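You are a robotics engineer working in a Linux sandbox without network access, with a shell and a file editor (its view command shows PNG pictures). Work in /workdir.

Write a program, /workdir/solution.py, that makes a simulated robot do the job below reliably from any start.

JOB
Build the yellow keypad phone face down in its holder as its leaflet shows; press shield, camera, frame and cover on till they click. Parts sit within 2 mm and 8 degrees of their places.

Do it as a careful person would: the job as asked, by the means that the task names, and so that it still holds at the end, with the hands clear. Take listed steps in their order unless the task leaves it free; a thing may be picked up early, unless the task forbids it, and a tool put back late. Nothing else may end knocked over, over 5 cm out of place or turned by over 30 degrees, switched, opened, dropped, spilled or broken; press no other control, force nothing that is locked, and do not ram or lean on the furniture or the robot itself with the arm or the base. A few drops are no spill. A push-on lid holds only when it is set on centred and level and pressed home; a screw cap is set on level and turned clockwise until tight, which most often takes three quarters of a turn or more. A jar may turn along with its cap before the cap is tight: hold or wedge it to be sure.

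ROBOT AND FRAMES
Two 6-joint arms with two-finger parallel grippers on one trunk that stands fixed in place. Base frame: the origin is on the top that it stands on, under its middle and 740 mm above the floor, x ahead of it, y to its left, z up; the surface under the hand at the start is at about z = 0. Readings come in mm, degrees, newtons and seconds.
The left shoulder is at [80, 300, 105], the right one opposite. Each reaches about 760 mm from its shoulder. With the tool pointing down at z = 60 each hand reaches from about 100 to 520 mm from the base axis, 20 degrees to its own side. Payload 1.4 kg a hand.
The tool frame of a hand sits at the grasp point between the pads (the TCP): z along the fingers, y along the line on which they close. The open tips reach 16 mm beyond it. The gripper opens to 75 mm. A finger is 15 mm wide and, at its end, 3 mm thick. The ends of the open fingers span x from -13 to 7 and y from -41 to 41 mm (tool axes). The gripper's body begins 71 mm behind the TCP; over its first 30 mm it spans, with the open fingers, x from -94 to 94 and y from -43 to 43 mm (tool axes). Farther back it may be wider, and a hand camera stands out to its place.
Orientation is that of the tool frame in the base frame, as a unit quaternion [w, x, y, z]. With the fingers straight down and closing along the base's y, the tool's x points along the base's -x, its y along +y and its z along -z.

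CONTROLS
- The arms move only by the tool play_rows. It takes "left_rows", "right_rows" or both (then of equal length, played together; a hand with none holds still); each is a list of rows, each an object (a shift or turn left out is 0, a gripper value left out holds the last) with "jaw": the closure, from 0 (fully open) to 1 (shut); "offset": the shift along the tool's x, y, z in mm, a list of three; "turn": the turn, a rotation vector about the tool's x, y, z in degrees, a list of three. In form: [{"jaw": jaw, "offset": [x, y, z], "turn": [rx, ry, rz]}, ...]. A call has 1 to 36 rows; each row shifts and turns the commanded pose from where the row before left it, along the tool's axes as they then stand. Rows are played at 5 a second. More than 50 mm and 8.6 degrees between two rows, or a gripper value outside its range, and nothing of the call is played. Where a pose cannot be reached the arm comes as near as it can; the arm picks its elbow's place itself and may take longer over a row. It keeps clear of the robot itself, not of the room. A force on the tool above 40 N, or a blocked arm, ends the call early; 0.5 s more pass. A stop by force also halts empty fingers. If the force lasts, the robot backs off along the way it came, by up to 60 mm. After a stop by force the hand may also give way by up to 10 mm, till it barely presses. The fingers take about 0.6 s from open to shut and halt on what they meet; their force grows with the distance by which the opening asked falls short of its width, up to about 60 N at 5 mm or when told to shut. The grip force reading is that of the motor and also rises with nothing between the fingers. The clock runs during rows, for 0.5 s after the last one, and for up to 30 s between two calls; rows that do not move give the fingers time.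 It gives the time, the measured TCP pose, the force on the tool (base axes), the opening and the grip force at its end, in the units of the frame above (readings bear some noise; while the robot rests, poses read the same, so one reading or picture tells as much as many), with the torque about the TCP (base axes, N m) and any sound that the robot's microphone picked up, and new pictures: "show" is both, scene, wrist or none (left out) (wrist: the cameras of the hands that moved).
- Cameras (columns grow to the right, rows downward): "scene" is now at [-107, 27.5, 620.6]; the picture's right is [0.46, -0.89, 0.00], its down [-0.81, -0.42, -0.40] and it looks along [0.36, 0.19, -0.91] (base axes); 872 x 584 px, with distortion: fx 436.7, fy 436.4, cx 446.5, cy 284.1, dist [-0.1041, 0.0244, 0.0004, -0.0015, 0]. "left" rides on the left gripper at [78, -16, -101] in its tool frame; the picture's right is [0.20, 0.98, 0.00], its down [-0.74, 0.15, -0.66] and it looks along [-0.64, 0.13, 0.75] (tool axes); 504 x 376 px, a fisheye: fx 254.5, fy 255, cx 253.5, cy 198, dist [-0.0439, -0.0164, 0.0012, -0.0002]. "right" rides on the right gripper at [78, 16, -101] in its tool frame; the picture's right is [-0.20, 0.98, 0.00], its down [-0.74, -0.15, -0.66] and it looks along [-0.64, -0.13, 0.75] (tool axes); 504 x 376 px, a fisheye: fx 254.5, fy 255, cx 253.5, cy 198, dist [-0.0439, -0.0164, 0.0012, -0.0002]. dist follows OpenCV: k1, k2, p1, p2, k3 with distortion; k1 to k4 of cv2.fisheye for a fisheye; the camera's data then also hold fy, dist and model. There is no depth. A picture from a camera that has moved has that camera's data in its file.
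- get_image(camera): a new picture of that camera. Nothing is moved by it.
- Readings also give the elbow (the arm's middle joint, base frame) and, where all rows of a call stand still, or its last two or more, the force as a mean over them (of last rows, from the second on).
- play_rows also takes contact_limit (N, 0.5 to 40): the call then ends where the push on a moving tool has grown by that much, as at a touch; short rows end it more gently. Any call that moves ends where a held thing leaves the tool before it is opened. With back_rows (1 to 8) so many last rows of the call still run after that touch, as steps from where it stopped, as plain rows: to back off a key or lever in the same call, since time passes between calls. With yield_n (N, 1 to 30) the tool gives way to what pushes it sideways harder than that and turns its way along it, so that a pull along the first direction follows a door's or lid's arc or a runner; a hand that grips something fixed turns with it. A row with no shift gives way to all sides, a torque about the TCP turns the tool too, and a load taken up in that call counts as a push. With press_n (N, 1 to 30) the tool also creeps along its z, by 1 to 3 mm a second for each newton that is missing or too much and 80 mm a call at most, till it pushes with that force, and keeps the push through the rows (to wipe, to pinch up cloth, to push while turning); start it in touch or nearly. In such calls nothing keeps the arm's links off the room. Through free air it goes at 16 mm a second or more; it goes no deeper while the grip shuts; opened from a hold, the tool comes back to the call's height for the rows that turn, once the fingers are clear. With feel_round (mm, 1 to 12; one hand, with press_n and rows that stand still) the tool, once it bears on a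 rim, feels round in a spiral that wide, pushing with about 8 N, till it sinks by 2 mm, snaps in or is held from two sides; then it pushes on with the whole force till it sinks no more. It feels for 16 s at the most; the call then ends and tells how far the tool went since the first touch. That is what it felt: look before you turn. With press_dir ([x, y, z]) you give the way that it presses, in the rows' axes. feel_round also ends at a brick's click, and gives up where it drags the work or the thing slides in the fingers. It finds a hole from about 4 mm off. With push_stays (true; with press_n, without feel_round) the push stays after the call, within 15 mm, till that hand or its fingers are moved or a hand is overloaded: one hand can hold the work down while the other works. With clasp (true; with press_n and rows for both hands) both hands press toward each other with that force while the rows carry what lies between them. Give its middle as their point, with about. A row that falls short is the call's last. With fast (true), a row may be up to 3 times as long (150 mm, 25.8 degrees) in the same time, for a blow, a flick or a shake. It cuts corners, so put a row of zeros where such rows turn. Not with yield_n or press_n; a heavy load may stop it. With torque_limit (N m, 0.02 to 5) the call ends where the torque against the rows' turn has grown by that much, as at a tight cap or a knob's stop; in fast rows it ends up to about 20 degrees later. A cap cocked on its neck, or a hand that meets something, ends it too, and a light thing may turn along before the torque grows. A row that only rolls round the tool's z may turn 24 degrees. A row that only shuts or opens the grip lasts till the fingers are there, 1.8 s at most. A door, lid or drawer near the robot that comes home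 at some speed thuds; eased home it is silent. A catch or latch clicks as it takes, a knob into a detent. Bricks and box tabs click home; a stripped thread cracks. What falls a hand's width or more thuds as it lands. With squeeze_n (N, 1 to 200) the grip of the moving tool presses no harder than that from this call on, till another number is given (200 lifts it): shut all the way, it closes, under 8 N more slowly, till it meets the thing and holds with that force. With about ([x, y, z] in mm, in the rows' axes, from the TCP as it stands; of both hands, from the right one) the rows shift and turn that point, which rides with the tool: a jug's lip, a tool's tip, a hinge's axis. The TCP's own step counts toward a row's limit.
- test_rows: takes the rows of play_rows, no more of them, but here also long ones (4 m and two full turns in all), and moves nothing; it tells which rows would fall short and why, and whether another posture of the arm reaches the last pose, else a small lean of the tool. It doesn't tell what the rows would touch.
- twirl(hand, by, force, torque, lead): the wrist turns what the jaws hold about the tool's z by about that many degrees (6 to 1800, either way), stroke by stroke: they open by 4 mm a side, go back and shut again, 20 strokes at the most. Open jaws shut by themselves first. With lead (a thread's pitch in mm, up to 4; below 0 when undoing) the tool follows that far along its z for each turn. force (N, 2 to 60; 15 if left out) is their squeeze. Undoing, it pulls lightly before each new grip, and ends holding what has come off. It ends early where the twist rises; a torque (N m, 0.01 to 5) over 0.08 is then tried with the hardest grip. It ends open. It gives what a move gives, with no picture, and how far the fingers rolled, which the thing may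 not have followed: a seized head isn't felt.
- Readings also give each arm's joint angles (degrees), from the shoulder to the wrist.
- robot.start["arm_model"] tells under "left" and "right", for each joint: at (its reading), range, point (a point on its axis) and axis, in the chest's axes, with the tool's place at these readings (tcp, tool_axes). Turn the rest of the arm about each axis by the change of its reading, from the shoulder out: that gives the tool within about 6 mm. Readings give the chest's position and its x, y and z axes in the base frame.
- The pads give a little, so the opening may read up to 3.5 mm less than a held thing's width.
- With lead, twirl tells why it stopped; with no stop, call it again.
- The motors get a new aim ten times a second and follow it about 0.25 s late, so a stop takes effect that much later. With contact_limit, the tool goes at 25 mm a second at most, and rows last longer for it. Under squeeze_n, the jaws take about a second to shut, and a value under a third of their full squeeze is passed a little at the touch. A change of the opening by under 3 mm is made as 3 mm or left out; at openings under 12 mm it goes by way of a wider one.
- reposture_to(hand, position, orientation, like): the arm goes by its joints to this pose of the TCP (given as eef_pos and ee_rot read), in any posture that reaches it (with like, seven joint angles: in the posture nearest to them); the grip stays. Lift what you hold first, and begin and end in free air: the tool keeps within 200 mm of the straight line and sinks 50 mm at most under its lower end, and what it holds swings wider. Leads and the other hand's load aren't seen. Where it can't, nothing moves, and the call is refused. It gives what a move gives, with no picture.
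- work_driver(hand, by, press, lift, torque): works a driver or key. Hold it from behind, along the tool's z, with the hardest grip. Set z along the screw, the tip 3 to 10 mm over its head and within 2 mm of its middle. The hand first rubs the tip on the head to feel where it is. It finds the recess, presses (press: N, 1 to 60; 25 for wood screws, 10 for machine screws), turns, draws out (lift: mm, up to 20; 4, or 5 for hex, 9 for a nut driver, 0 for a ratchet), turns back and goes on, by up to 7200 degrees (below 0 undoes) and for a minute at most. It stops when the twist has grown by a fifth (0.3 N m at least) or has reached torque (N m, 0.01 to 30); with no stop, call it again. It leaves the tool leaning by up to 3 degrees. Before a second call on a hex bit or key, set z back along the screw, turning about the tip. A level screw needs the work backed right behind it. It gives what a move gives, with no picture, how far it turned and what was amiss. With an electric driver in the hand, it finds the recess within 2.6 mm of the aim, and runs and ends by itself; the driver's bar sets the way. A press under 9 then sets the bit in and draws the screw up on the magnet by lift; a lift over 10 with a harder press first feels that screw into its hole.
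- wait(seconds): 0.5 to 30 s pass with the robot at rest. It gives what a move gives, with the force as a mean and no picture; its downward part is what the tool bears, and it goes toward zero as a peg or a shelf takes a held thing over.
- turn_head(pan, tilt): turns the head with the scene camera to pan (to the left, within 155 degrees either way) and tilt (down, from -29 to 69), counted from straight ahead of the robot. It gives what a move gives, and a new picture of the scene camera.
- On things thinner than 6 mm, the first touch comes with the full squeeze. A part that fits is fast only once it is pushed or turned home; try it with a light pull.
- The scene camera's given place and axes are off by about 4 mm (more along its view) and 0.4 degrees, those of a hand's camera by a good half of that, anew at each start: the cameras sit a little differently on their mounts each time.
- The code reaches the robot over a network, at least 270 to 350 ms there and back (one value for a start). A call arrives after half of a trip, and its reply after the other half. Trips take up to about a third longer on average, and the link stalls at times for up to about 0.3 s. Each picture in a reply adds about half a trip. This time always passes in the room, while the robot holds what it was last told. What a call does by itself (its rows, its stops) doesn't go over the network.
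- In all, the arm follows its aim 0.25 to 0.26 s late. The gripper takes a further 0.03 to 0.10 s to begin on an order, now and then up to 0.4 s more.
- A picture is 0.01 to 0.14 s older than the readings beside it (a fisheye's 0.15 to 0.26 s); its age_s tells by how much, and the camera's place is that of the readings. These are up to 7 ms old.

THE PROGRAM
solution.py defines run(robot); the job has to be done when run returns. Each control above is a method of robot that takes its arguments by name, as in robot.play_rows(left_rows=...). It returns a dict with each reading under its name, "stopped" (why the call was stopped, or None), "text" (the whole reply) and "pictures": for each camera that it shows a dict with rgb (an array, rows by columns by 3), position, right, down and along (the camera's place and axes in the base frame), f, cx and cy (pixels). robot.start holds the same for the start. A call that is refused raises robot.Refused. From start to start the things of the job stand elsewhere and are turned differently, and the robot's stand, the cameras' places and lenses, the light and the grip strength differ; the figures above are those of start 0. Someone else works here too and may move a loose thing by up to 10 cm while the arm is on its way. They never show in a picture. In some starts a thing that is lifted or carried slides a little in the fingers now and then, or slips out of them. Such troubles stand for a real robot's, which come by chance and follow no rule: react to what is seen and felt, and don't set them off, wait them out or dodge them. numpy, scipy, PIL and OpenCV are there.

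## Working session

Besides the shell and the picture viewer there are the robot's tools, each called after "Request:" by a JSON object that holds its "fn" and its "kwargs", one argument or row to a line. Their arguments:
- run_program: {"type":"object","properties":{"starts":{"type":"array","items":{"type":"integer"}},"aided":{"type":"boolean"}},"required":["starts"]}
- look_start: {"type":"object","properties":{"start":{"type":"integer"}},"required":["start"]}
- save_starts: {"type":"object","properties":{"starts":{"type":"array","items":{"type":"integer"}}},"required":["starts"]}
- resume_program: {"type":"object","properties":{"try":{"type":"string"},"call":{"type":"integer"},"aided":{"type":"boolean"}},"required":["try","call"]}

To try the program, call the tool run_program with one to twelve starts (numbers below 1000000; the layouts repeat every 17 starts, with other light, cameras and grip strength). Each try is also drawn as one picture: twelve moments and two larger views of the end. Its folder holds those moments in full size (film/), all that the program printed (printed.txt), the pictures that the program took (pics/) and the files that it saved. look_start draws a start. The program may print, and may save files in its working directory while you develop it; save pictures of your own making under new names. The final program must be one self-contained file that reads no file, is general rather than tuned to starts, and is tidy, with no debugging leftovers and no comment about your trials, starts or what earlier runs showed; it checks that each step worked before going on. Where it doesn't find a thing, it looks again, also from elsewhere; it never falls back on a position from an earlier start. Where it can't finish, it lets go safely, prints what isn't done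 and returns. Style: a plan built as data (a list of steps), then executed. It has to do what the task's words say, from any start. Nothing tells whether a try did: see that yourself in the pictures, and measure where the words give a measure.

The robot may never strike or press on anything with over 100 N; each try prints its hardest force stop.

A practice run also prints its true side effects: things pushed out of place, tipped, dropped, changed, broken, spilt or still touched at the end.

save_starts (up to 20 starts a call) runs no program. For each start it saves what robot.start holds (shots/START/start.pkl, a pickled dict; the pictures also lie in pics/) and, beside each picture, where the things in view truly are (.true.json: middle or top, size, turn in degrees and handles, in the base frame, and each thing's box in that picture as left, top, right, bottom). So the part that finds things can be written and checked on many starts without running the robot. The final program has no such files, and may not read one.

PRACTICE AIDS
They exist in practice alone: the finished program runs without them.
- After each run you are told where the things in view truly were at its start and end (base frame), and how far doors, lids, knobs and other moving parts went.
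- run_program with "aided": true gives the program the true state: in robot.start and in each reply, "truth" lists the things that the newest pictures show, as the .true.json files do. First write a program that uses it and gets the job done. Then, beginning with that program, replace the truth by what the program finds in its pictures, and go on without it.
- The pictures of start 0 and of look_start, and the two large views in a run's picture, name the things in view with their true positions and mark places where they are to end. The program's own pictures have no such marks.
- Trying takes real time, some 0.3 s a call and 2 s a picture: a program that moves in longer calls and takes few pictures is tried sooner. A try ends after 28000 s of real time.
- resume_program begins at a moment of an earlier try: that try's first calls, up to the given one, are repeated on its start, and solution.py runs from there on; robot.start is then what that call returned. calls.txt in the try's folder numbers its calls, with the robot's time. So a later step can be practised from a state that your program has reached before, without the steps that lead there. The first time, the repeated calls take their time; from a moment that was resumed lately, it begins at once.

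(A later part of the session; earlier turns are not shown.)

```bash
cd /workdir; ls; ls dev dev/src runs | head -120; wc -l dev/src/*.py dev/x_*.py
```

```text
__pycache__
dev
pics
runs
shots
solution.py
start0
tmp
dev:
aligned.pkl
an1.py
an2.py
an3.py
base.py
cam.py
data.py
f0.py
fingers.pkl
g1.py
g2.py
g3.py
g4.py
g5.py
g6.py
gn.py
head.py
k1.py
k2.py
k3.py
k4.py
k5.py
k6.py
kin.py
l1.py
l2.py
l3.py
l4.py
m0.py
m1.py
m2.py
m3.py
mk.sh
mont.py
mos.py
obs.pkl
old_chain.py
old_shape.py
old_vision.py
pics.py
pm.py
pm_1hrack.pkl
pm_2srack.pkl
pm_3holder.pkl
pm_4display.pkl
pm_4lamp.pkl
pm_4shield.pkl
reach.py
src
t.py
t1.py
v.py
w.py
x_collect.py
x_dev.py
x_one.py
x_setup.py
x_touch.py
x_two.py

dev/src:
0_head.py
a_geom.py
b_shape.py
c_vision.py
d_chain.py
e_things.py
f_map.py
g_hand.py
h_sight.py
i_bench.py
j_parts.py

runs:
002_start1
003_start1
004_start10
005_start13
006_start7
007_start0
007_start1
007_start3
008_start0
008_start1
008_start10
008_start12
008_start13
008_start14
008_start2
008_start3
008_start4
008_start5
008_start6
008_start8
009_start0
010_start0
010_start9
011_start0
011_start3
012_start10
012_start3
012_start9
013_start0
013_start3
013_start7
013_start9
014_start0
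014_start3
014_start9
015_start13
015_start3
015_start7
015_start9
016_start0
016_start13
016_start3
016_start7
016_start9
   12 dev/src/0_head.py
   75 dev/src/a_geom.py
   60 dev/src/b_shape.py
  218 dev/src/c_vision.py
   65 dev/src/d_chain.py
  193 dev/src/e_things.py
   93 dev/src/f_map.py
  192 dev/src/g_hand.py
   80 dev/src/h_sight.py
   79 dev/src/i_bench.py
  160 dev/src/j_parts.py
   84 dev/x_collect.py
   40 dev/x_dev.py
   35 dev/x_one.py
   14 dev/x_setup.py
   38 dev/x_touch.py
   61 dev/x_two.py
 1499 total
```

```bash
cd /workdir/dev; cat src/0_head.py src/a_geom.py src/b_shape.py src/c_vision.py src/d_chain.py
```

```text
"""Builds the yellow keypad phone face down in its holder, in the order of its leaflet.

Drawn models of the parts are aligned with the cameras' pictures. A Kalman filter holds the poses of all
things together with the errors of the arms' readings, so each look also calibrates the arm that took it.
Lengths are in mm, angles in degrees and forces in N.
"""
import itertools
from dataclasses import dataclass

import cv2
import numpy as np
from scipy.spatial.transform import Rotation
# ---------------------------------------------------------------- geometry


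def turn(axis, degrees):
    """Rotation matrix about a named axis or a unit vector."""
    vector = np.eye(3)["xyz".index(axis)] if isinstance(axis, str) else np.asarray(axis, float)
    return cv2.Rodrigues(vector * np.radians(degrees))[0]


def rotvec(rotation):
    """Rotation vector in degrees."""
    return Rotation.from_matrix(rotation).as_rotvec(degrees=True)


def pose(position=(0, 0, 0), rotation=None):
    matrix = np.eye(4)
    matrix[:3, 3] = position
    if rotation is not None:
        matrix[:3, :3] = rotation
    return matrix


def flat(x, y, z, yaw=0.0):
    """A level pose."""
    return pose((x, y, z), turn("z", yaw))


def raised(place, rise):
    return pose((0, 0, rise)) @ place


def inv(matrix):
    return pose(-matrix[:3, :3].T @ matrix[:3, 3], matrix[:3, :3].T)


def carry(matrix, points):
    return np.asarray(points, float) @ matrix[:3, :3].T + matrix[:3, 3]


def nudge(step):
    """The pose of a small step: shift in mm, then rotation vector in degrees."""
    return pose(step[:3], turn(step[3:], 1.0))


def step_of(matrix):
    return np.r_[matrix[:3, 3], rotvec(matrix[:3, :3])]


def yaw_of(matrix):
    return np.degrees(np.arctan2(matrix[1, 0] - matrix[0, 1], matrix[0, 0] + matrix[1, 1]))


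def tilt_of(matrix):
    return np.degrees(np.arccos(np.clip(abs(matrix[2, 2]), 0, 1)))


def wrap(degrees, period=360.0):
    return (degrees + period / 2) % period - period / 2


def upright(axes):
    """The rotation nearest to three rounded axes."""
    left, _, right = np.linalg.svd(np.array(axes, float).T)
    return left @ right


def skew(v):
    return np.array([[0, -v[2], v[1]], [v[2], 0, -v[0]], [-v[1], v[0], 0]])


def adjoint(matrix):
    """Turns a small step of a pose's frame into the same step of its parent frame."""
    rotation = matrix[:3, :3]
    lever = skew(matrix[:3, 3]) @ rotation * np.pi / 180
    return np.block([[rotation, lever], [np.zeros((3, 3)), rotation]])
# ---------------------------------------------------------------- shapes


def box(x, y, width, length, low, high, colour, radius=0.0):
    """An upright prism over a rectangle, with rounded corners if a radius is given."""
    outline = []
    for quarter, (sx, sy) in enumerate([(1, 1), (-1, 1), (-1, -1), (1, -1)]):
        for angle in np.radians(90 * quarter + np.linspace(0, 90, 5 if radius else 1)):
            outline.append((x + sx * (width / 2 - radius) + radius * np.cos(angle),
                            y + sy * (length / 2 - radius) + radius * np.sin(angle)))
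    return [(np.array(outline), low, high, colour)]


def disc(x, y, diameter, low, high, colour):
    angles = np.linspace(0, 2 * np.pi, 14, endpoint=False)
    return [(np.c_[x + diameter / 2 * np.cos(angles), y + diameter / 2 * np.sin(angles)], low, high, colour)]


def ring(outer, inner):
    """The wall between two outlines that have the same number of corners."""
    (out, low, high, colour), (hole, *_) = outer[0], inner[0]
    return [(np.r_[out, out[:1], hole[:1], hole[::-1]], low, high, colour)]


def guides(x, y, width, length, leg_x, leg_y, thick, low, high, colour):
    """Four corner brackets round a seat."""
    prisms = []
    for sx in (-1, 1):
        for sy in (-1, 1):
            prisms += box(x + sx * (width - leg_x) / 2, y + sy * (length + thick) / 2, leg_x, thick, low, high, colour)
            prisms += box(x + sx * (width + thick) / 2, y + sy * (length - leg_y) / 2, thick, leg_y, low, high, colour)
    return prisms


def moved(prisms, x, y, z, yaw=0.0):
    spin = turn("z", yaw)[:2, :2]
    return [(outline @ spin.T + (x, y), low + z, high + z, colour) for outline, low, high, colour in prisms]


class Shape:
    """Prisms broken into coloured faces, in the order in which a view from above paints them."""

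    def __init__(self, prisms, level=None):
        self.level = np.median([high for _, _, high, _ in prisms]) if level is None else level
        floors = sorted({high for outline, _, high, _ in prisms if np.ptp(outline, axis=0).min() > 20})
        faces = []
        for order, (outline, low, high, colour) in enumerate(prisms):
            top, side = colour if np.ndim(colour) == 2 else (colour, np.multiply(colour, 0.65))
            faces.append(((high, 1, order), np.c_[outline, np.full(len(outline), high)], top, (0, 0, 1)))
            cuts = [low] + [z for z in floors if low < z < high] + [high] if high > low else []
            for z0, z1 in zip(cuts, cuts[1:]):
                for a, b in zip(outline, np.roll(outline, -1, axis=0)):
                    corners = np.array([(*a, z0), (*b, z0), (*b, z1), (*a, z1)])
                    faces.append(((z1, 0, order), corners, side, (b[1] - a[1], a[0] - b[0], 0)))
        faces.sort(key=lambda face: face[0])
        self.points = np.concatenate([face[1] for face in faces])
        self.ends = np.cumsum([0] + [len(face[1]) for face in faces])
        self.colours = [tuple(float(c) for c in face[2]) + (255.0,) for face in faces]
        self.normals = np.array([face[3] for face in faces], float)
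        self.low, self.high = self.points.min(0), self.points.max(0)
# ---------------------------------------------------------------- pictures

OPPONENT = np.array([[0.22, 0.22, 0.22], [0.7, -0.7, 0.0], [0.35, 0.35, -0.7]], np.float32)
FINE = 3        # a model is painted this much finer than it is compared
TRUST = 0.1     # neighbouring cells are far from independent witnesses


class Picture:
    """One picture with its lens; `hidden` marks the pixels that show nothing of the table."""

    def __init__(self, data, camera):
        self.camera = camera
        self.rgb = np.asarray(data["rgb"], np.float32)
        self.read = pose(data["position"], upright([data["right"], data["down"], data["along"]]))
        self.focal = np.array([data["f"], data.get("fy", data["f"])])
        self.centre = np.array([data["cx"], data["cy"]])
        self.dist = np.array(data["dist"], float)
        self.fisheye = data["model"] == "fisheye"
        self.hidden = np.zeros(self.rgb.shape[:2], np.uint8)
        if self.fisheye:
            rows, columns = np.indices(self.hidden.shape)
            self.hidden[np.hypot(columns - self.centre[0], rows - self.centre[1]) > 0.93 * self.focal[0]] = 1

    def project(self, points):
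        """Pixels of points given in the camera's frame."""
        k = self.dist
        if self.fisheye:
            radius = np.hypot(points[..., 0], points[..., 1]) + 1e-9
            angle = np.minimum(np.arctan2(radius, points[..., 2]), 1.4)
            a2 = angle * angle
            bent = angle * (1 + a2 * (k[0] + a2 * (k[1] + a2 * (k[2] + a2 * k[3]))))
            return points[..., :2] * (bent / radius)[..., None] * self.focal + self.centre
        depth = np.maximum(points[..., 2], 1.0)
        x, y = np.clip(points[..., 0] / depth, -1.6, 1.6), np.clip(points[..., 1] / depth, -1.6, 1.6)
        r2 = x * x + y * y
        bent = 1 + r2 * (k[0] + r2 * (k[1] + r2 * k[4]))
        return np.stack([x * bent + 2 * k[2] * x * y + k[3] * (r2 + 2 * x * x),
                         y * bent + k[2] * (r2 + 2 * y * y) + 2 * k[3] * x * y], -1) * self.focal + self.centre

    def outline(self, points):
        """The pixels covered by the convex hull of points given in the camera's frame."""
        hull = cv2.convexHull((points[:, :2] / np.maximum(points[:, 2:], 1.0)).astype(np.float32))[:, 0]
        edge = np.concatenate([np.linspace(a, b, 8, endpoint=False) for a, b in zip(hull, np.roll(hull, -1, 0))])
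        pixels = self.project(np.c_[edge, np.ones(len(edge))])
        return cv2.fillPoly(np.zeros_like(self.hidden), [np.round(pixels * 16).astype(np.int32)], 1, shift=4)


class Sheet:
    """A rectangle of a level plane in some thing's frame, on which picture and model are compared."""

    def __init__(self, low, high, level, cell):
        self.cell, self.level = cell, level
        self.size = (np.ceil((np.subtract(high[:2], low[:2])) / cell / 4) * 4).astype(int)
        self.origin = (np.add(high[:2], low[:2]) - (self.size - 1) * cell) / 2

    def points(self, stride, rim=0):
        """The middles of blocks of cells."""
        x, y = ((np.arange(-rim, n // stride + rim) * stride + (stride - 1) / 2) * self.cell + o
                for n, o in zip(self.size, self.origin))
        return np.stack(np.broadcast_arrays(x[None, :], y[:, None], self.level), -1)

    def sample(self, picture, thing, hidden=None):
        """The picture laid on the sheet and where it is valid; `thing` is in the camera's frame."""
        pixels = picture.project(carry(thing, self.points(4, rim=1))).astype(np.float32)
        pixels = np.ascontiguousarray(cv2.resize(pixels, None, fx=4, fy=4)[4:-4, 4:-4])
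        hidden = picture.hidden if hidden is None else picture.hidden | hidden
        image = cv2.remap(picture.rgb, pixels, None, cv2.INTER_LINEAR, borderMode=cv2.BORDER_REPLICATE)
        valid = cv2.remap(1 - hidden, pixels, None, cv2.INTER_NEAREST)
        return image, valid.astype(np.float32)

    def paint(self, shape, eye, place=None):
        """The shape as seen from the eye: its colours and how much of each cell it covers."""
        place = np.eye(4) if place is None else place
        points = carry(place, shape.points)
        spots = eye[:2] + (points[:, :2] - eye[:2]) * ((eye[2] - self.level) / (eye[2] - points[:, 2:]))
        spots = np.round((((spots - self.origin) / self.cell + 0.5) * FINE - 0.5) * 16).astype(np.int32)
        facing = np.einsum("ij,ij->i", shape.normals, carry(inv(place), eye) - shape.points[shape.ends[:-1]]) > 0
        canvas = np.zeros((self.size[1] * FINE, self.size[0] * FINE, 4), np.uint8)
        for face in np.flatnonzero(facing):
            cv2.fillPoly(canvas, [spots[shape.ends[face]:shape.ends[face + 1]]], shape.colours[face], shift=4)
        canvas = cv2.resize(canvas, tuple(self.size), interpolation=cv2.INTER_AREA).astype(np.float32)
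        return canvas[..., :3], canvas[..., 3] / 255


def blur(image, sigma):
    return cv2.GaussianBlur(image, (0, 0), sigma, borderType=cv2.BORDER_REPLICATE)


def spread(image, weight, sigma):
    """Local weighted mean of an image."""
    return blur(image * weight[..., None], sigma) / (blur(weight, sigma) + 1e-4)[..., None]


def contrast(image, valid, floor=2.5):
    """Edges of brightness and colour, each scaled to the contrast around it."""
    colours = image @ OPPONENT.T
    band = spread(colours, valid, 0.8) - spread(colours, valid, 3.0)
    energy = blur((band * band).sum(-1) * valid, 3.5) / (blur(valid, 3.5) + 1e-4)
    return band * (valid / np.sqrt(energy + floor * floor))[..., None]


def agreement(one, other):
    """Local correlation of two contrast images."""
    return blur((one * other).sum(-1), 3.0) / np.sqrt(
        blur((one * one).sum(-1), 3.0) * blur((other * other).sum(-1), 3.0) + 1e-2)


def grow(mask, cells):
    kernel = cv2.getStructuringElement(cv2.MORPH_ELLIPSE, (2 * cells + 1, 2 * cells + 1))
    return cv2.dilate(mask.astype(np.uint8), kernel).astype(bool)


def dress(colours, cover, image, valid, soft):
    """The painted model in the picture's light, before the picture's own background."""
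    inside = (cover > 0.99) * valid
    gain = ((image * inside[..., None]).sum((0, 1)) + 200) / ((colours * inside[..., None]).sum((0, 1)) + 200)
    gain = np.clip(gain, gain.mean() / 1.15, gain.mean() * 1.15)
    outside = ~grow(cover > 0.01, 3) * valid
    mean = (image * outside[..., None]).sum((0, 1)) / (outside.sum() + 1e-3)
    ground = spread(image - mean, outside, 4.0) + mean
    return blur(np.minimum(colours * gain, 255) + ground * (1 - cover[..., None]), soft).astype(np.float32)


@dataclass
class Fit:
    place: np.ndarray        # the thing's pose in the camera's frame
    information: np.ndarray  # what the picture told about that pose
    match: float             # 1 where picture and model agree fully
    seen: float              # the share of the thing's edges that is in view
    surprise: float = 0.0    # how far it lies from the guess, in standard deviations
    taken: bool = False      # whether the map has accepted it


def fit(picture, shape, guess, doubt, cell, start=None, hidden=None, window=None, backdrop=None, rounds=9):
    """Aligns a shape with the picture.

    `guess` is its pose in the camera's frame and `doubt` the covariance of that guess in its own frame.
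    `backdrop` is the shape and pose of what it lies on.
    """
    low, high = (shape.low, shape.high) if window is None else window
    margin = 10 * cell + 0.8 * max(shape.high[2] - shape.level, min(shape.level - shape.low[2], 8))
    sheet = Sheet(np.subtract(low, margin), np.add(high, margin), shape.level, cell)
    blocks = sheet.points(4).reshape(-1, 3)
    thing, firm = guess if start is None else start, np.linalg.inv(doubt)
    for index in range(rounds):
        eye = inv(thing)[:3, 3]
        image, valid = sheet.sample(picture, thing, hidden)
        if index % 3 == 0 or backdrop:
            colours, cover = sheet.paint(shape, eye)
            near = grow(cover > 0.01, 3)
            soft = max(0.5, 0.9 * np.linalg.norm(eye - blocks.mean(0)) / picture.focal[0] / cell)
            under, below = sheet.paint(backdrop[0], eye, inv(thing) @ backdrop[1]) if backdrop else (0, 0)
            model = dress(colours + under * (1 - cover[..., None]), cover + below * (1 - cover), image, valid, soft)
        seen, drawn = contrast(image, valid), contrast(model, valid)
        use = near * ~grow(valid < 0.5, 1)
        weight = use * (0.03 + np.clip(agreement(seen, drawn), 0, 1) ** 2)
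        gy, gx = np.gradient(drawn, axis=(0, 1))
        error = drawn - seen
        sums = np.stack([(a * b).sum(-1) * weight for a, b in
                         ((gx, gx), (gx, gy), (gy, gy), (gx, error), (gy, error))], -1).astype(np.float32)
        sums = sums.reshape(sheet.size[1] // 4, 4, sheet.size[0] // 4, 4, 5).sum((1, 3)).reshape(-1, 5)
        keep = sums[:, 0] + sums[:, 2] > 1e-4
        sums, spots = sums[keep], blocks[keep]
        motion = np.zeros((len(spots), 3, 6))
        motion[:, :, :3] = np.eye(3)
        motion[:, :, 3:] = np.cross(np.eye(3)[None], spots[:, None]).transpose(0, 2, 1) * np.pi / 180
        slant = (spots - eye)[:, :2] / (spots - eye)[:, 2:]
        flow = (motion[:, :2] - slant[..., None] * motion[:, 2:]) / cell
        information = np.einsum("nia,nij,njb->ab", flow, sums[:, [[0, 1], [1, 2]]], flow, optimize=True) * TRUST
        pull = np.einsum("nia,ni->a", flow, sums[:, 3:]) * TRUST
        step = np.linalg.solve(information + firm, 1.3 * pull - firm @ step_of(inv(guess) @ thing))
        thing = thing @ nudge(step)
        if index >= 3 and np.abs(flow @ step).max(initial=0) < 0.06:
            break
    if backdrop:
        bare = contrast(dress(under, below, image, valid, soft), valid)
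        seen, drawn = seen - bare, drawn - bare
    power = (drawn * drawn).sum(-1) * use
    match = (agreement(seen, drawn) * power).sum() / (power.sum() + 1e-3)
    edges = np.abs(np.gradient(colours, axis=(0, 1))).sum((0, 3)).clip(0, 60)
    return Fit(thing, information, float(match), float((valid * edges).sum() / (edges.sum() + 1e-3)))


def search(picture, shape, guess, reach, yaws, cell, hidden=None, count=1):
    """Slides and turns a shape in its own plane round a guess; the best (score, pose) pairs, best first."""
    radius = np.hypot(*np.maximum(-shape.low, shape.high)[:2]) + 6 * cell
    field = Sheet(np.full(2, -reach - radius), np.full(2, reach + radius), shape.level, cell)
    image, valid = field.sample(picture, guess, hidden)
    if not valid.any():
        return []
    seen = contrast(image, valid)
    energy = (seen * seen).sum(-1) + 0.35
    eye = inv(guess)[:3, 3]
    soft = max(0.4, 0.8 * np.linalg.norm(eye) / picture.focal[0] / cell)
    ground = np.median(image[valid > 0], 0)
    found = []
    for yaw in yaws:
        extent = np.minimum(np.abs(carry(flat(0, 0, 0, yaw), shape.points)).max(0) + 5 * cell, radius)
        patch = Sheet(-extent, extent, shape.level, cell)
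        colours, cover = patch.paint(shape, eye, flat(0, 0, 0, yaw))
        near = grow(cover > 0.01, 2).astype(np.float32)
        model = blur((colours + ground * (1 - cover[..., None])).astype(np.float32), soft)
        drawn = contrast(model, np.ones_like(near)) * near[..., None]
        power = (drawn * drawn).sum(-1)
        level = np.maximum(cv2.matchTemplate(energy, power / power.sum(), cv2.TM_CCORR), 0.35)
        scores = cv2.matchTemplate(seen, drawn / power.sum(), cv2.TM_CCORR) / np.sqrt(level)
        rows, columns = np.indices(scores.shape)
        x, y = columns * cell + field.origin[0] - patch.origin[0], rows * cell + field.origin[1] - patch.origin[1]
        scores[np.maximum(np.abs(x), np.abs(y)) > reach] = -1
        for _ in range(count):
            best = np.unravel_index(scores.argmax(), scores.shape)
            found.append((float(scores[best]), guess @ flat(x[best], y[best], 0, yaw)))
            scores[np.hypot(x - x[best], y - y[best]) < radius / 2] = -1
    distinct = []
    for score, thing in sorted(found, key=lambda pair: -pair[0]):
        if all(np.linalg.norm(thing[:3, 3] - other[:3, 3]) > radius / 2 for _, other in distinct):
            distinct.append((score, thing))
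    return distinct[:count]
# ---------------------------------------------------------------- kinematics

# The hand's frame lies between the finger ends: z up the fingers, y along their closing, x away from the camera.
HAND = pose((0, 0, 17.8), np.diag([-1.0, 1.0, -1.0]))


def hand_pose(tips, yaw, pitch=0.0):
    """The hand with its finger ends at a point, turned by yaw and pointing away from the camera by pitch."""
    return pose(tips, turn("z", yaw) @ turn("y", -pitch))


class Chain:
    """Forward and inverse kinematics of one arm."""

    def __init__(self, start, side):
        model = start["arm_model"][side]
        chest = pose(start["chest position"], upright(start["chest axes"]))
        self.joints = [index for index, axis in enumerate(model["axis"]) if any(axis)]
        self.rest = np.array(model["at"])[self.joints]
        self.limits = np.array(model["range"])[self.joints]
        self.points = carry(chest, np.array(model["point"])[self.joints])
        axes = np.array(model["axis"])[self.joints] @ chest[:3, :3].T
        self.axes = axes / np.linalg.norm(axes, axis=1, keepdims=True)
        self.home = chest @ pose(model["tcp"], upright(model["tool_axes"])) @ HAND

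    def forward(self, angles):
        """The hand's pose, and each joint's axis and a point on it."""
        link, axes, points = np.eye(4), [], []
        for axis, point, angle in zip(self.axes, self.points, angles - self.rest):
            axes.append(link[:3, :3] @ axis)
            points.append(carry(link, point))
            spin = turn(axis, angle)
            link = link @ pose(point - spin @ point, spin)
        return link @ self.home, np.array(axes), np.array(points)

    def hand(self, angles):
        return self.forward(angles)[0]

    def jacobian(self, angles, frame=np.eye(4)):
        """The small step, in its own axes, that a frame fixed to the hand takes for a degree of each joint."""
        hand, axes, points = self.forward(angles)
        place = hand @ frame
        shifts = np.cross(axes, place[:3, 3] - points) * np.pi / 180
        return np.vstack([(shifts @ place[:3, :3]).T, (axes @ place[:3, :3]).T])

    def solve(self, goal, angles=None):
        """Joint angles for a pose of the hand whatever their limits, or None."""
        if angles is None:
            bearing = np.degrees(np.arctan2(*(goal[:2, 3] - self.points[0, :2])[::-1]))
            swing = (bearing - yaw_of(self.home)) * self.axes[0, 2]
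            roll = wrap(yaw_of(goal) - bearing) * self.axes[-1, 2]
            angles = self.rest + (swing, 0, 20, -20, 0, roll)
        weights = np.array([1, 1, 1, 3, 3, 3])
        for _ in range(25):
            error = step_of(inv(self.hand(angles)) @ goal) * weights
            if np.abs(error).max() < 0.02:
                return angles
            slope = self.jacobian(angles) * weights[:, None]
            change = np.linalg.solve(slope.T @ slope + 0.02 * np.eye(6), slope.T @ error)
            angles = angles + change * min(1, 25 / np.abs(change).max())
        return None

    def room(self, angles):
        """Degrees left to the nearest end of a joint."""
        return -99.0 if angles is None else np.minimum(angles - self.limits[:, 0], self.limits[:, 1] - angles).min()
```

```bash
cd /workdir/dev; cat src/e_things.py src/f_map.py
```

```text
# ---------------------------------------------------------------- the things of the job
# Each thing's frame has its origin under its middle, x across the phone and y toward the phone's top.
# A colour is that of the top, or a pair for top and sides.

YELLOW = ((203, 160, 41), (108, 77, 15))
GREY = ((72, 74, 72), (43, 42, 38))
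DECK = ((62, 64, 60), (43, 42, 38))
WOOD = ((172, 153, 120), (80, 68, 50))
RAIL = ((185, 166, 131), (80, 68, 50))
STEEL = ((184, 186, 186), (61, 79, 99))
BLACK = ((19, 30, 21), (19, 30, 21))
FINGER = ((42, 42, 43), (42, 42, 43))
GOLD, TIN, DARK, PALE = (165, 146, 62), (200, 196, 180), (40, 39, 34), (202, 201, 160)


def shell_look():
    look = ring(box(0, 0, 53, 131, 0, 2, YELLOW, 6.4), box(0, -32, 40.4, 42, 0, 2, YELLOW, 0.01))
    look += ring(box(0, 0, 56, 134, 0, 4.8, YELLOW, 7.9), box(0, 0, 53, 131, 0, 4.8, YELLOW, 6.4))
    look += box(0, 21.5, 35.4, 44.4, 2, 2, (45, 44, 35)) + box(0, 55.6, 10, 1.2, 2, 2, (131, 89, 8))
    for side in (-1, 1):
        for y in (57.2, -60.2):
            look += disc(18 * side, y, 4.6, 2, 5.9, YELLOW)
        for y in (36.4, -42):
            look += box(25.5 * side, y, 1.1, 11, 2, 6.2, YELLOW)
    look += disc(18, 57.2, 2, 5.9, 9, (197, 172, 104)) + disc(-18, -60.2, 2, 5.9, 9, (197, 172, 104))
    for y, width, length, leg in ((55.6, 17.4, 9.4, 3), (21.5, 43.4, 53.4, 7), (-32, 46.4, 48.4, 7)):
        look += guides(0, y, width, length, leg, leg, 1.1, 2, 3.7, YELLOW)
    return look


def board_look():
    look = box(0, 0, 48, 125, 0, 1.3, ((55, 108, 66), (10, 14, 10))) + box(7, 33.2, 12, 10, 1.3, 2.1, (42, 48, 39))
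    for x, y, width, length in ((-16, 53.2, 8, 8), (0, 53.2, 9, 9), (-16, 33.2, 7, 15), (2, -52, 22, 15)):
        look += guides(x, y, width + 1, length + 1, 2.6, 2.6, 1.2, 1.3, 2.9, BLACK) + box(x, y, 4.4, 4.4, 1.3, 1.3, GOLD)
    look += guides(7, 33.2, 27, 19, 2.6, 2.6, 1.2, 1.3, 2.9, BLACK)
    look += guides(0, -10, 26, 16, 4.5, 4.5, 1.3, 1.3, 2.8, (131, 153, 121))
    for x in (-7, 0):
        for y in (-13, -10, -7):
            look += box(x, y, 2.6, 1.6, 1.3, 1.3, GOLD)
    for x, y in ((18, 57.2), (-18, -60.2)):
        look += disc(x, y, 4.8, 1.3, 1.3, GOLD) + disc(x, y, 2.8, 1.3, 1.3, (90, 94, 65))
    return look


def back_marks(top, slot_length, slot_colour):
    """Lamp window, camera window and speaker slots, as frame and cover both have them."""
    look = disc(-16, 53.7, 6, top, top, PALE) + disc(0, 53.7, 8, top, top, DARK)
    for x in range(-6, 11, 4):
        look += box(x, -52, 1.2, slot_length, top, top, slot_colour)
    return look


def frame_look():
    look = ring(box(0, 0, 56, 134, 0, 5, GREY, 7.9), box(0, -8.65, 50.4, 59.9, 0, 5, GREY, 0.01))
    look += box(0, 16.9, 50.4, 8.8, 3.9, 4.9, DECK) + box(0, -35.1, 50.4, 7, 3.9, 4.9, DECK)
    for edge, way in ((21.3, 1), (-38.6, -1)):
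        (outline, *rest), = box(0, 0, 51.8, 129.8, 5, 8.9, GREY, 5.8)
        cut = outline[:, 1] * way < 0
        outline[cut] = np.c_[np.sign(outline[cut, 0]) * 25.9, np.full(cut.sum(), edge)]
        look.append((outline, *rest))
    look += guides(0, -8.9, 39.4, 57.4, 8, 8, 1.1, 4.9, 8.2, DECK)
    for x in (6.2, 9.7, 13.2):
        look += box(x, 20.5, 1.8, 1.2, 5.9, 8.4, (GOLD, GOLD))
    return look + back_marks(8.9, 12, (52, 54, 52))


def cover_look():
    return box(0, 0, 56, 134, 0, 7, YELLOW, 7.9) + back_marks(7, 10, (106, 81, 30))


def keypad_look():
    rubber = ((211, 208, 198), (85, 80, 71))
    look = box(0, 0, 45, 47, 0, 5.3, rubber) + disc(0, 15.9, 11.7, 5.3, 5.3, DARK) + disc(0, 15.9, 6.2, 5.3, 5.3, rubber)
    for x in (-12.6, 0, 12.6):
        for row in range(4):
            look += disc(x, 5.9 - 7.5 * row, 4.1, 5.3, 5.3, DARK)
    return look


def display_look():
    return (box(0, 0, 42, 52, 2.9, 3.6, ((159, 157, 152), (190, 190, 190)))
            + box(0, -17.4, 22.2, 17.2, 3.6, 3.6, (200, 109, 36)) + box(0, -12, 16, 2.8, 3.6, 3.6, (118, 88, 26)))


def shield_look():
    look = box(0, 0, 26, 18, 2.9, 3.6, ((162, 162, 158), (190, 190, 190)))
    for column in range(-2, 3):
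        for row in range(-1, 2):
            look += disc(4.07 * column, 4.07 * row, 1.2, 3.6, 3.6, (19, 16, 8))
    return look


def battery_look():
    look = box(0, 0, 38, 56, 0, 4.9, ((60, 128, 76), (43, 64, 36))) + box(0, 25.65, 38, 4.7, 4.9, 4.9, (49, 49, 38))
    for x in (6.1, 9.6, 13.1):
        look += box(x, 25.65, 2, 3, 4.9, 4.9, GOLD)
    return look + box(0, 2.7, 18, 2.5, 4.9, 4.9, (134, 164, 127)) + box(0, -2.3, 28, 2.5, 4.9, 4.9, (134, 164, 127))


def sim_look():
    outline = np.array([(12.5, 7.5), (-12.5, 7.5), (-12.5, -7.5), (9.8, -7.5), (12.5, -4.8)])
    return [(outline, 0, 0.7, ((200, 196, 180), (152, 141, 138)))] + box(-7.7, 0, 7, 12.5, 0.7, 0.7, (111, 62, 125))


def holder_look():
    look = box(0, 0, 68, 146, 0, 22, STEEL) + box(0, 71.4, 17.5, 4.5, 22, 22, (150, 56, 48))
    look += guides(0, 0, 58.1, 135.7, 20.7, 20.1, 3.05, 22, 25.8, (STEEL[0], (99, 100, 101)))
    for y in (-85.8, 85.8):
        look += box(0, y, 23, 21, 0, 2, STEEL) + disc(0, y, 7.4, 2, 3.5, ((191, 189, 187), (99, 100, 101)))
    return look


def housing_rack_look():
    return box(0, 0, 340, 160, 0, 6, WOOD) + box(0, 44.2, 330, 6.5, 6, 13, RAIL) + box(0, -44.2, 330, 6.5, 6, 13, RAIL)


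def small_rack_look():
    look = box(0, 0, 136, 270, 0, 6, WOOD)
    for part in PARTS.values():
        if part.rack == "small rack":
            look += box(*part.slot, 0.8 * part.size[0], 0.8 * part.size[1], 6, RACK_TOP, RAIL)
    return look


@dataclass
class Part:
    size: tuple      # width, length and height of what the fingers take hold of
    look: list       # prisms
    rack: str        # the rack that has a slot for it
    slot: tuple      # where on that rack
    host: str        # what it goes into
    seat: tuple      # where in the host
    depth: float     # how far the guides of the seat stand up round it
    grips: tuple     # best first: (axis along which the fingers close, their offset along the other axis)
    tips: tuple      # least and greatest height of the finger ends over its underside when it is held
    same: int = 360  # the least turn after which it is the same again
    play: float = 0.5           # how far it can shift in its seat
    squeeze: float = 20.0
    room: float = 75.0          # the most that the fingers may open round it in its seat


RACK_TOP = 13.0
PARTS = {
    "shell": Part((56, 134, 4.8), shell_look(), "housing rack", (129, 0),
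                  "holder", (0, 0, 22), 2.5, (("x", 0),), (0.5, 2.8), play=1.0),
    "earpiece": Part((16, 8, 3.7), box(0, 0, 16, 8, 0, 3.7, ((70, 94, 148), (50, 58, 82))) + box(0, 0, 9.2, 5.5, 3.7, 3.7, TIN),
                     "small rack", (42.2, -112.3), "shell", (0, 55.6, 2), 1.7, (("x", 0),), (0.8, 2.2), 180, room=23),
    "display": Part((42, 52, 3.6), display_look(), "small rack", (-35.4, -7.9),
                    "shell", (0, 21.5, 2), 1.7, (("x", 0),), (0.0, 1.9), room=45.5),
    "keypad": Part((45, 47, 5.3), keypad_look(), "small rack", (-35.4, -90.6),
                   "shell", (0, -32, 0.2), 1.7, (("y", 0),), (1.8, 3.6), room=56),
    "board": Part((48, 125, 1.3), board_look(), "housing rack", (43, 0),
                  "shell", (0, 0, 6), 2.5, (("x", 0),), (-1.5, -0.2)),
    "camera": Part((9, 9, 3.6), box(0, 0, 9, 9, 0, 3.6, ((44, 41, 36), (44, 41, 36))) + disc(0, 0, 5.3, 3.6, 3.6, (58, 66, 81)),
                   "small rack", (42.2, -36.9), "board", (0, 53.2, 1.3), 1.6, (("x", 0),), (0.8, 2.1), 90, room=15),
    "shield": Part((26, 18, 3.6), shield_look(), "small rack", (42.2, -76.2),
                   "board", (7, 33.2, 1.3), 1.6, (("y", 0), ("x", 0)), (0.0, 1.8), 180),
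    "motor": Part((7, 15, 4.2), box(0, 0, 7, 15, 0, 4.2, ((150, 60, 46), (89, 37, 24))) + box(0, 0, 4.2, 9.1, 4.2, 4.2, TIN),
                  "small rack", (42.2, 38.6), "board", (-16, 33.2, 1.3), 1.6, (("x", 0), ("y", 0)), (0.8, 2.4), 180),
    "lamp": Part((8, 8, 3.5), box(0, 0, 8, 8, 0, 3.5, ((179, 175, 155), (102, 103, 91))) + disc(0, 0, 5, 3.5, 4, ((195, 170, 62),) * 2),
                 "small rack", (42.2, 0.3), "board", (-16, 53.2, 1.3), 1.6, (("x", 0),), (0.6, 1.9), 90, room=15),
    "sim": Part((25, 15, 0.8), sim_look(), "small rack", (42.2, 117),
                "board", (0, -10, 1.3), 1.5, (("y", 0), ("x", 0)), (-2.0, -0.6), squeeze=12),
    "speaker": Part((22, 15, 4), box(0, 0, 22, 15, 0, 4, ((51, 46, 40), (51, 46, 40))) + disc(0, 0, 12.6, 4, 4, (177, 145, 68))
                    + disc(0, 0, 6.9, 4, 4, (71, 66, 53)),
                    "small rack", (42.2, 79), "board", (2, -52, 1.3), 1.6, (("y", 0), ("x", 0)), (0.3, 2.2), 180),
    "frame": Part((56, 134, 5), frame_look(), "housing rack", (-43, 0),
                  "shell", (0, 0, 4.9), 2.0, (("x", 0),), (0.5, 2.8)),
    "battery": Part((38, 56, 4.9), battery_look(), "small rack", (-35.4, 79),
                    "frame", (0, -8.9, 4.9), 3.3, (("x", 0),), (0.3, 2.8)),
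    "cover": Part((56, 134, 7), cover_look(), "housing rack", (-129, 0),
                  "frame", (0, 0, 5), 3.0, (("x", 0),), (1.0, 4.0)),
}
LOOKS = {name: part.look for name, part in PARTS.items()}
LOOKS.update({"holder": holder_look(), "housing rack": housing_rack_look(), "small rack": small_rack_look()})

# A finger's cross-sections: height over its end, near and far edge, inner and outer face.
FINGER_SECTIONS = np.array([(1.8, -6.4, 4.6, 0, 2.6), (4.8, -6.3, 7.5, 0, 3.35), (9.8, -6.2, 12.2, 0.1, 4.3),
                            (17.8, -6.2, 19.6, 0.3, 5.6), (29.8, -6.4, 30, 0.9, 7.8), (43.8, -6.4, 41.5, 1.7, 13.7),
                            (57.8, -6, 52, 2.7, 21), (73.8, -6, 52, 2.7, 27)])
PALM = np.array([(x, y, z) for x in (10, 45) for y in (-52, 52) for z in (70, 125)], float)


def finger_section(height, width, side):
    """The corners of one finger's cross-section, in the hand's frame."""
    near, far, inner, outer = (np.interp(height, FINGER_SECTIONS[:, 0], column) for column in FINGER_SECTIONS.T[1:])
    corners = np.array([(near, inner), (far, inner), (far, outer), (near, outer)]) + (0, width / 2)
    return (corners * (1, side))[::side]


def fingers_look(width):
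    return [(finger_section(height + 0.5, width, side), height, height + 1, FINGER)
            for side in (-1, 1) for height in FINGER_SECTIONS[0, 0] + np.arange(50)]
# ---------------------------------------------------------------- the map


def doubt_of(*sigmas):
    return np.diag(np.array(sigmas, float) ** 2)


class Map:
    """Where everything is: a tree of frames and the errors of the arms' readings, under one Kalman filter.

    A frame's error is a small step in its own axes. The frame None is the robot's base.
    """

    def __init__(self):
        self.state, self.cov = np.zeros(0), np.zeros((0, 0))
        self.slots, self.parents, self.places, self.arms = {}, {}, {}, {}

    def reserve(self, name, doubt):
        """Gives a name its slot in the state, with errors that depend on nothing else."""
        if name not in self.slots:
            self.slots[name] = slice(len(self.state), len(self.state) + len(doubt))
            self.state, self.cov = np.pad(self.state, (0, len(doubt))), np.pad(self.cov, (0, len(doubt)))
        slot = self.slots[name]
        self.cov[slot], self.cov[:, slot] = 0, 0
        self.cov[slot, slot] = doubt
        return slot

    def put(self, name, parent, place, doubt):
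        self.reserve(name, doubt)
        self.parents[name], self.places[name] = parent, place

    def forget(self, name):
        del self.parents[name], self.places[name]

    def children(self, name):
        return [child for child, parent in self.parents.items() if parent == name]

    def locate(self, name):
        """A frame's pose, and how its error depends on the state."""
        slope = np.zeros((6, len(self.state)))
        if name is None:
            return np.eye(4), slope
        if name in self.arms:
            place, slope[:, self.slots[name]] = self.arms[name].true_pose()
            return place, slope
        outer, slope = self.locate(self.parents[name])
        slope = adjoint(inv(self.places[name])) @ slope
        slope[:, self.slots[name]] += np.eye(6)
        return outer @ self.places[name], slope

    def between(self, outer, name):
        (origin, outer_slope), (place, slope) = self.locate(outer), self.locate(name)
        place = inv(origin) @ place
        return place, slope - adjoint(inv(place)) @ outer_slope

    def pose(self, name, outer=None):
        return self.between(outer, name)[0]

    def hand_to(self, name, parent):
        """From now on the frame rides with another parent."""
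        place, slope = self.between(parent, name)
        change = np.eye(len(self.state))
        change[self.slots[name]] = slope
        self.cov = change @ self.cov @ change.T
        self.parents[name], self.places[name] = parent, place

    def loosen(self, name, doubt):
        self.cov[self.slots[name], self.slots[name]] += doubt

    def fade(self, indices, share, doubt):
        """Some errors are partly drawn anew."""
        self.state[indices] *= share
        self.cov[indices] *= share
        self.cov[:, indices] *= share
        self.cov[indices, indices] += (1 - share * share) * doubt

    def learn(self, slope, doubt, step, information):
        """Takes in a finding: something with this slope and doubt was corrected by `step` on that information."""
        gain = self.cov @ slope.T @ np.linalg.inv(doubt)
        self.cov = self.cov - gain @ (doubt - np.linalg.inv(np.linalg.inv(doubt) + information)) @ gain.T
        self.cov = (self.cov + self.cov.T) / 2
        self.state += gain @ step
        for name in self.places:
            self.places[name] = self.places[name] @ nudge(self.state[self.slots[name]])
            self.state[self.slots[name]] = 0

    def measure(self, outer, name, place, sigmas):
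        """Takes in that a frame has this pose in another, within so much on each axis."""
        guess, slope = self.between(outer, name)
        doubt = slope @ self.cov @ slope.T + 1e-6 * np.eye(6)
        information = np.linalg.inv(doubt_of(*sigmas))
        step = np.linalg.solve(np.linalg.inv(doubt) + information, information @ step_of(inv(guess) @ place))
        self.learn(slope, doubt, step, information)
```

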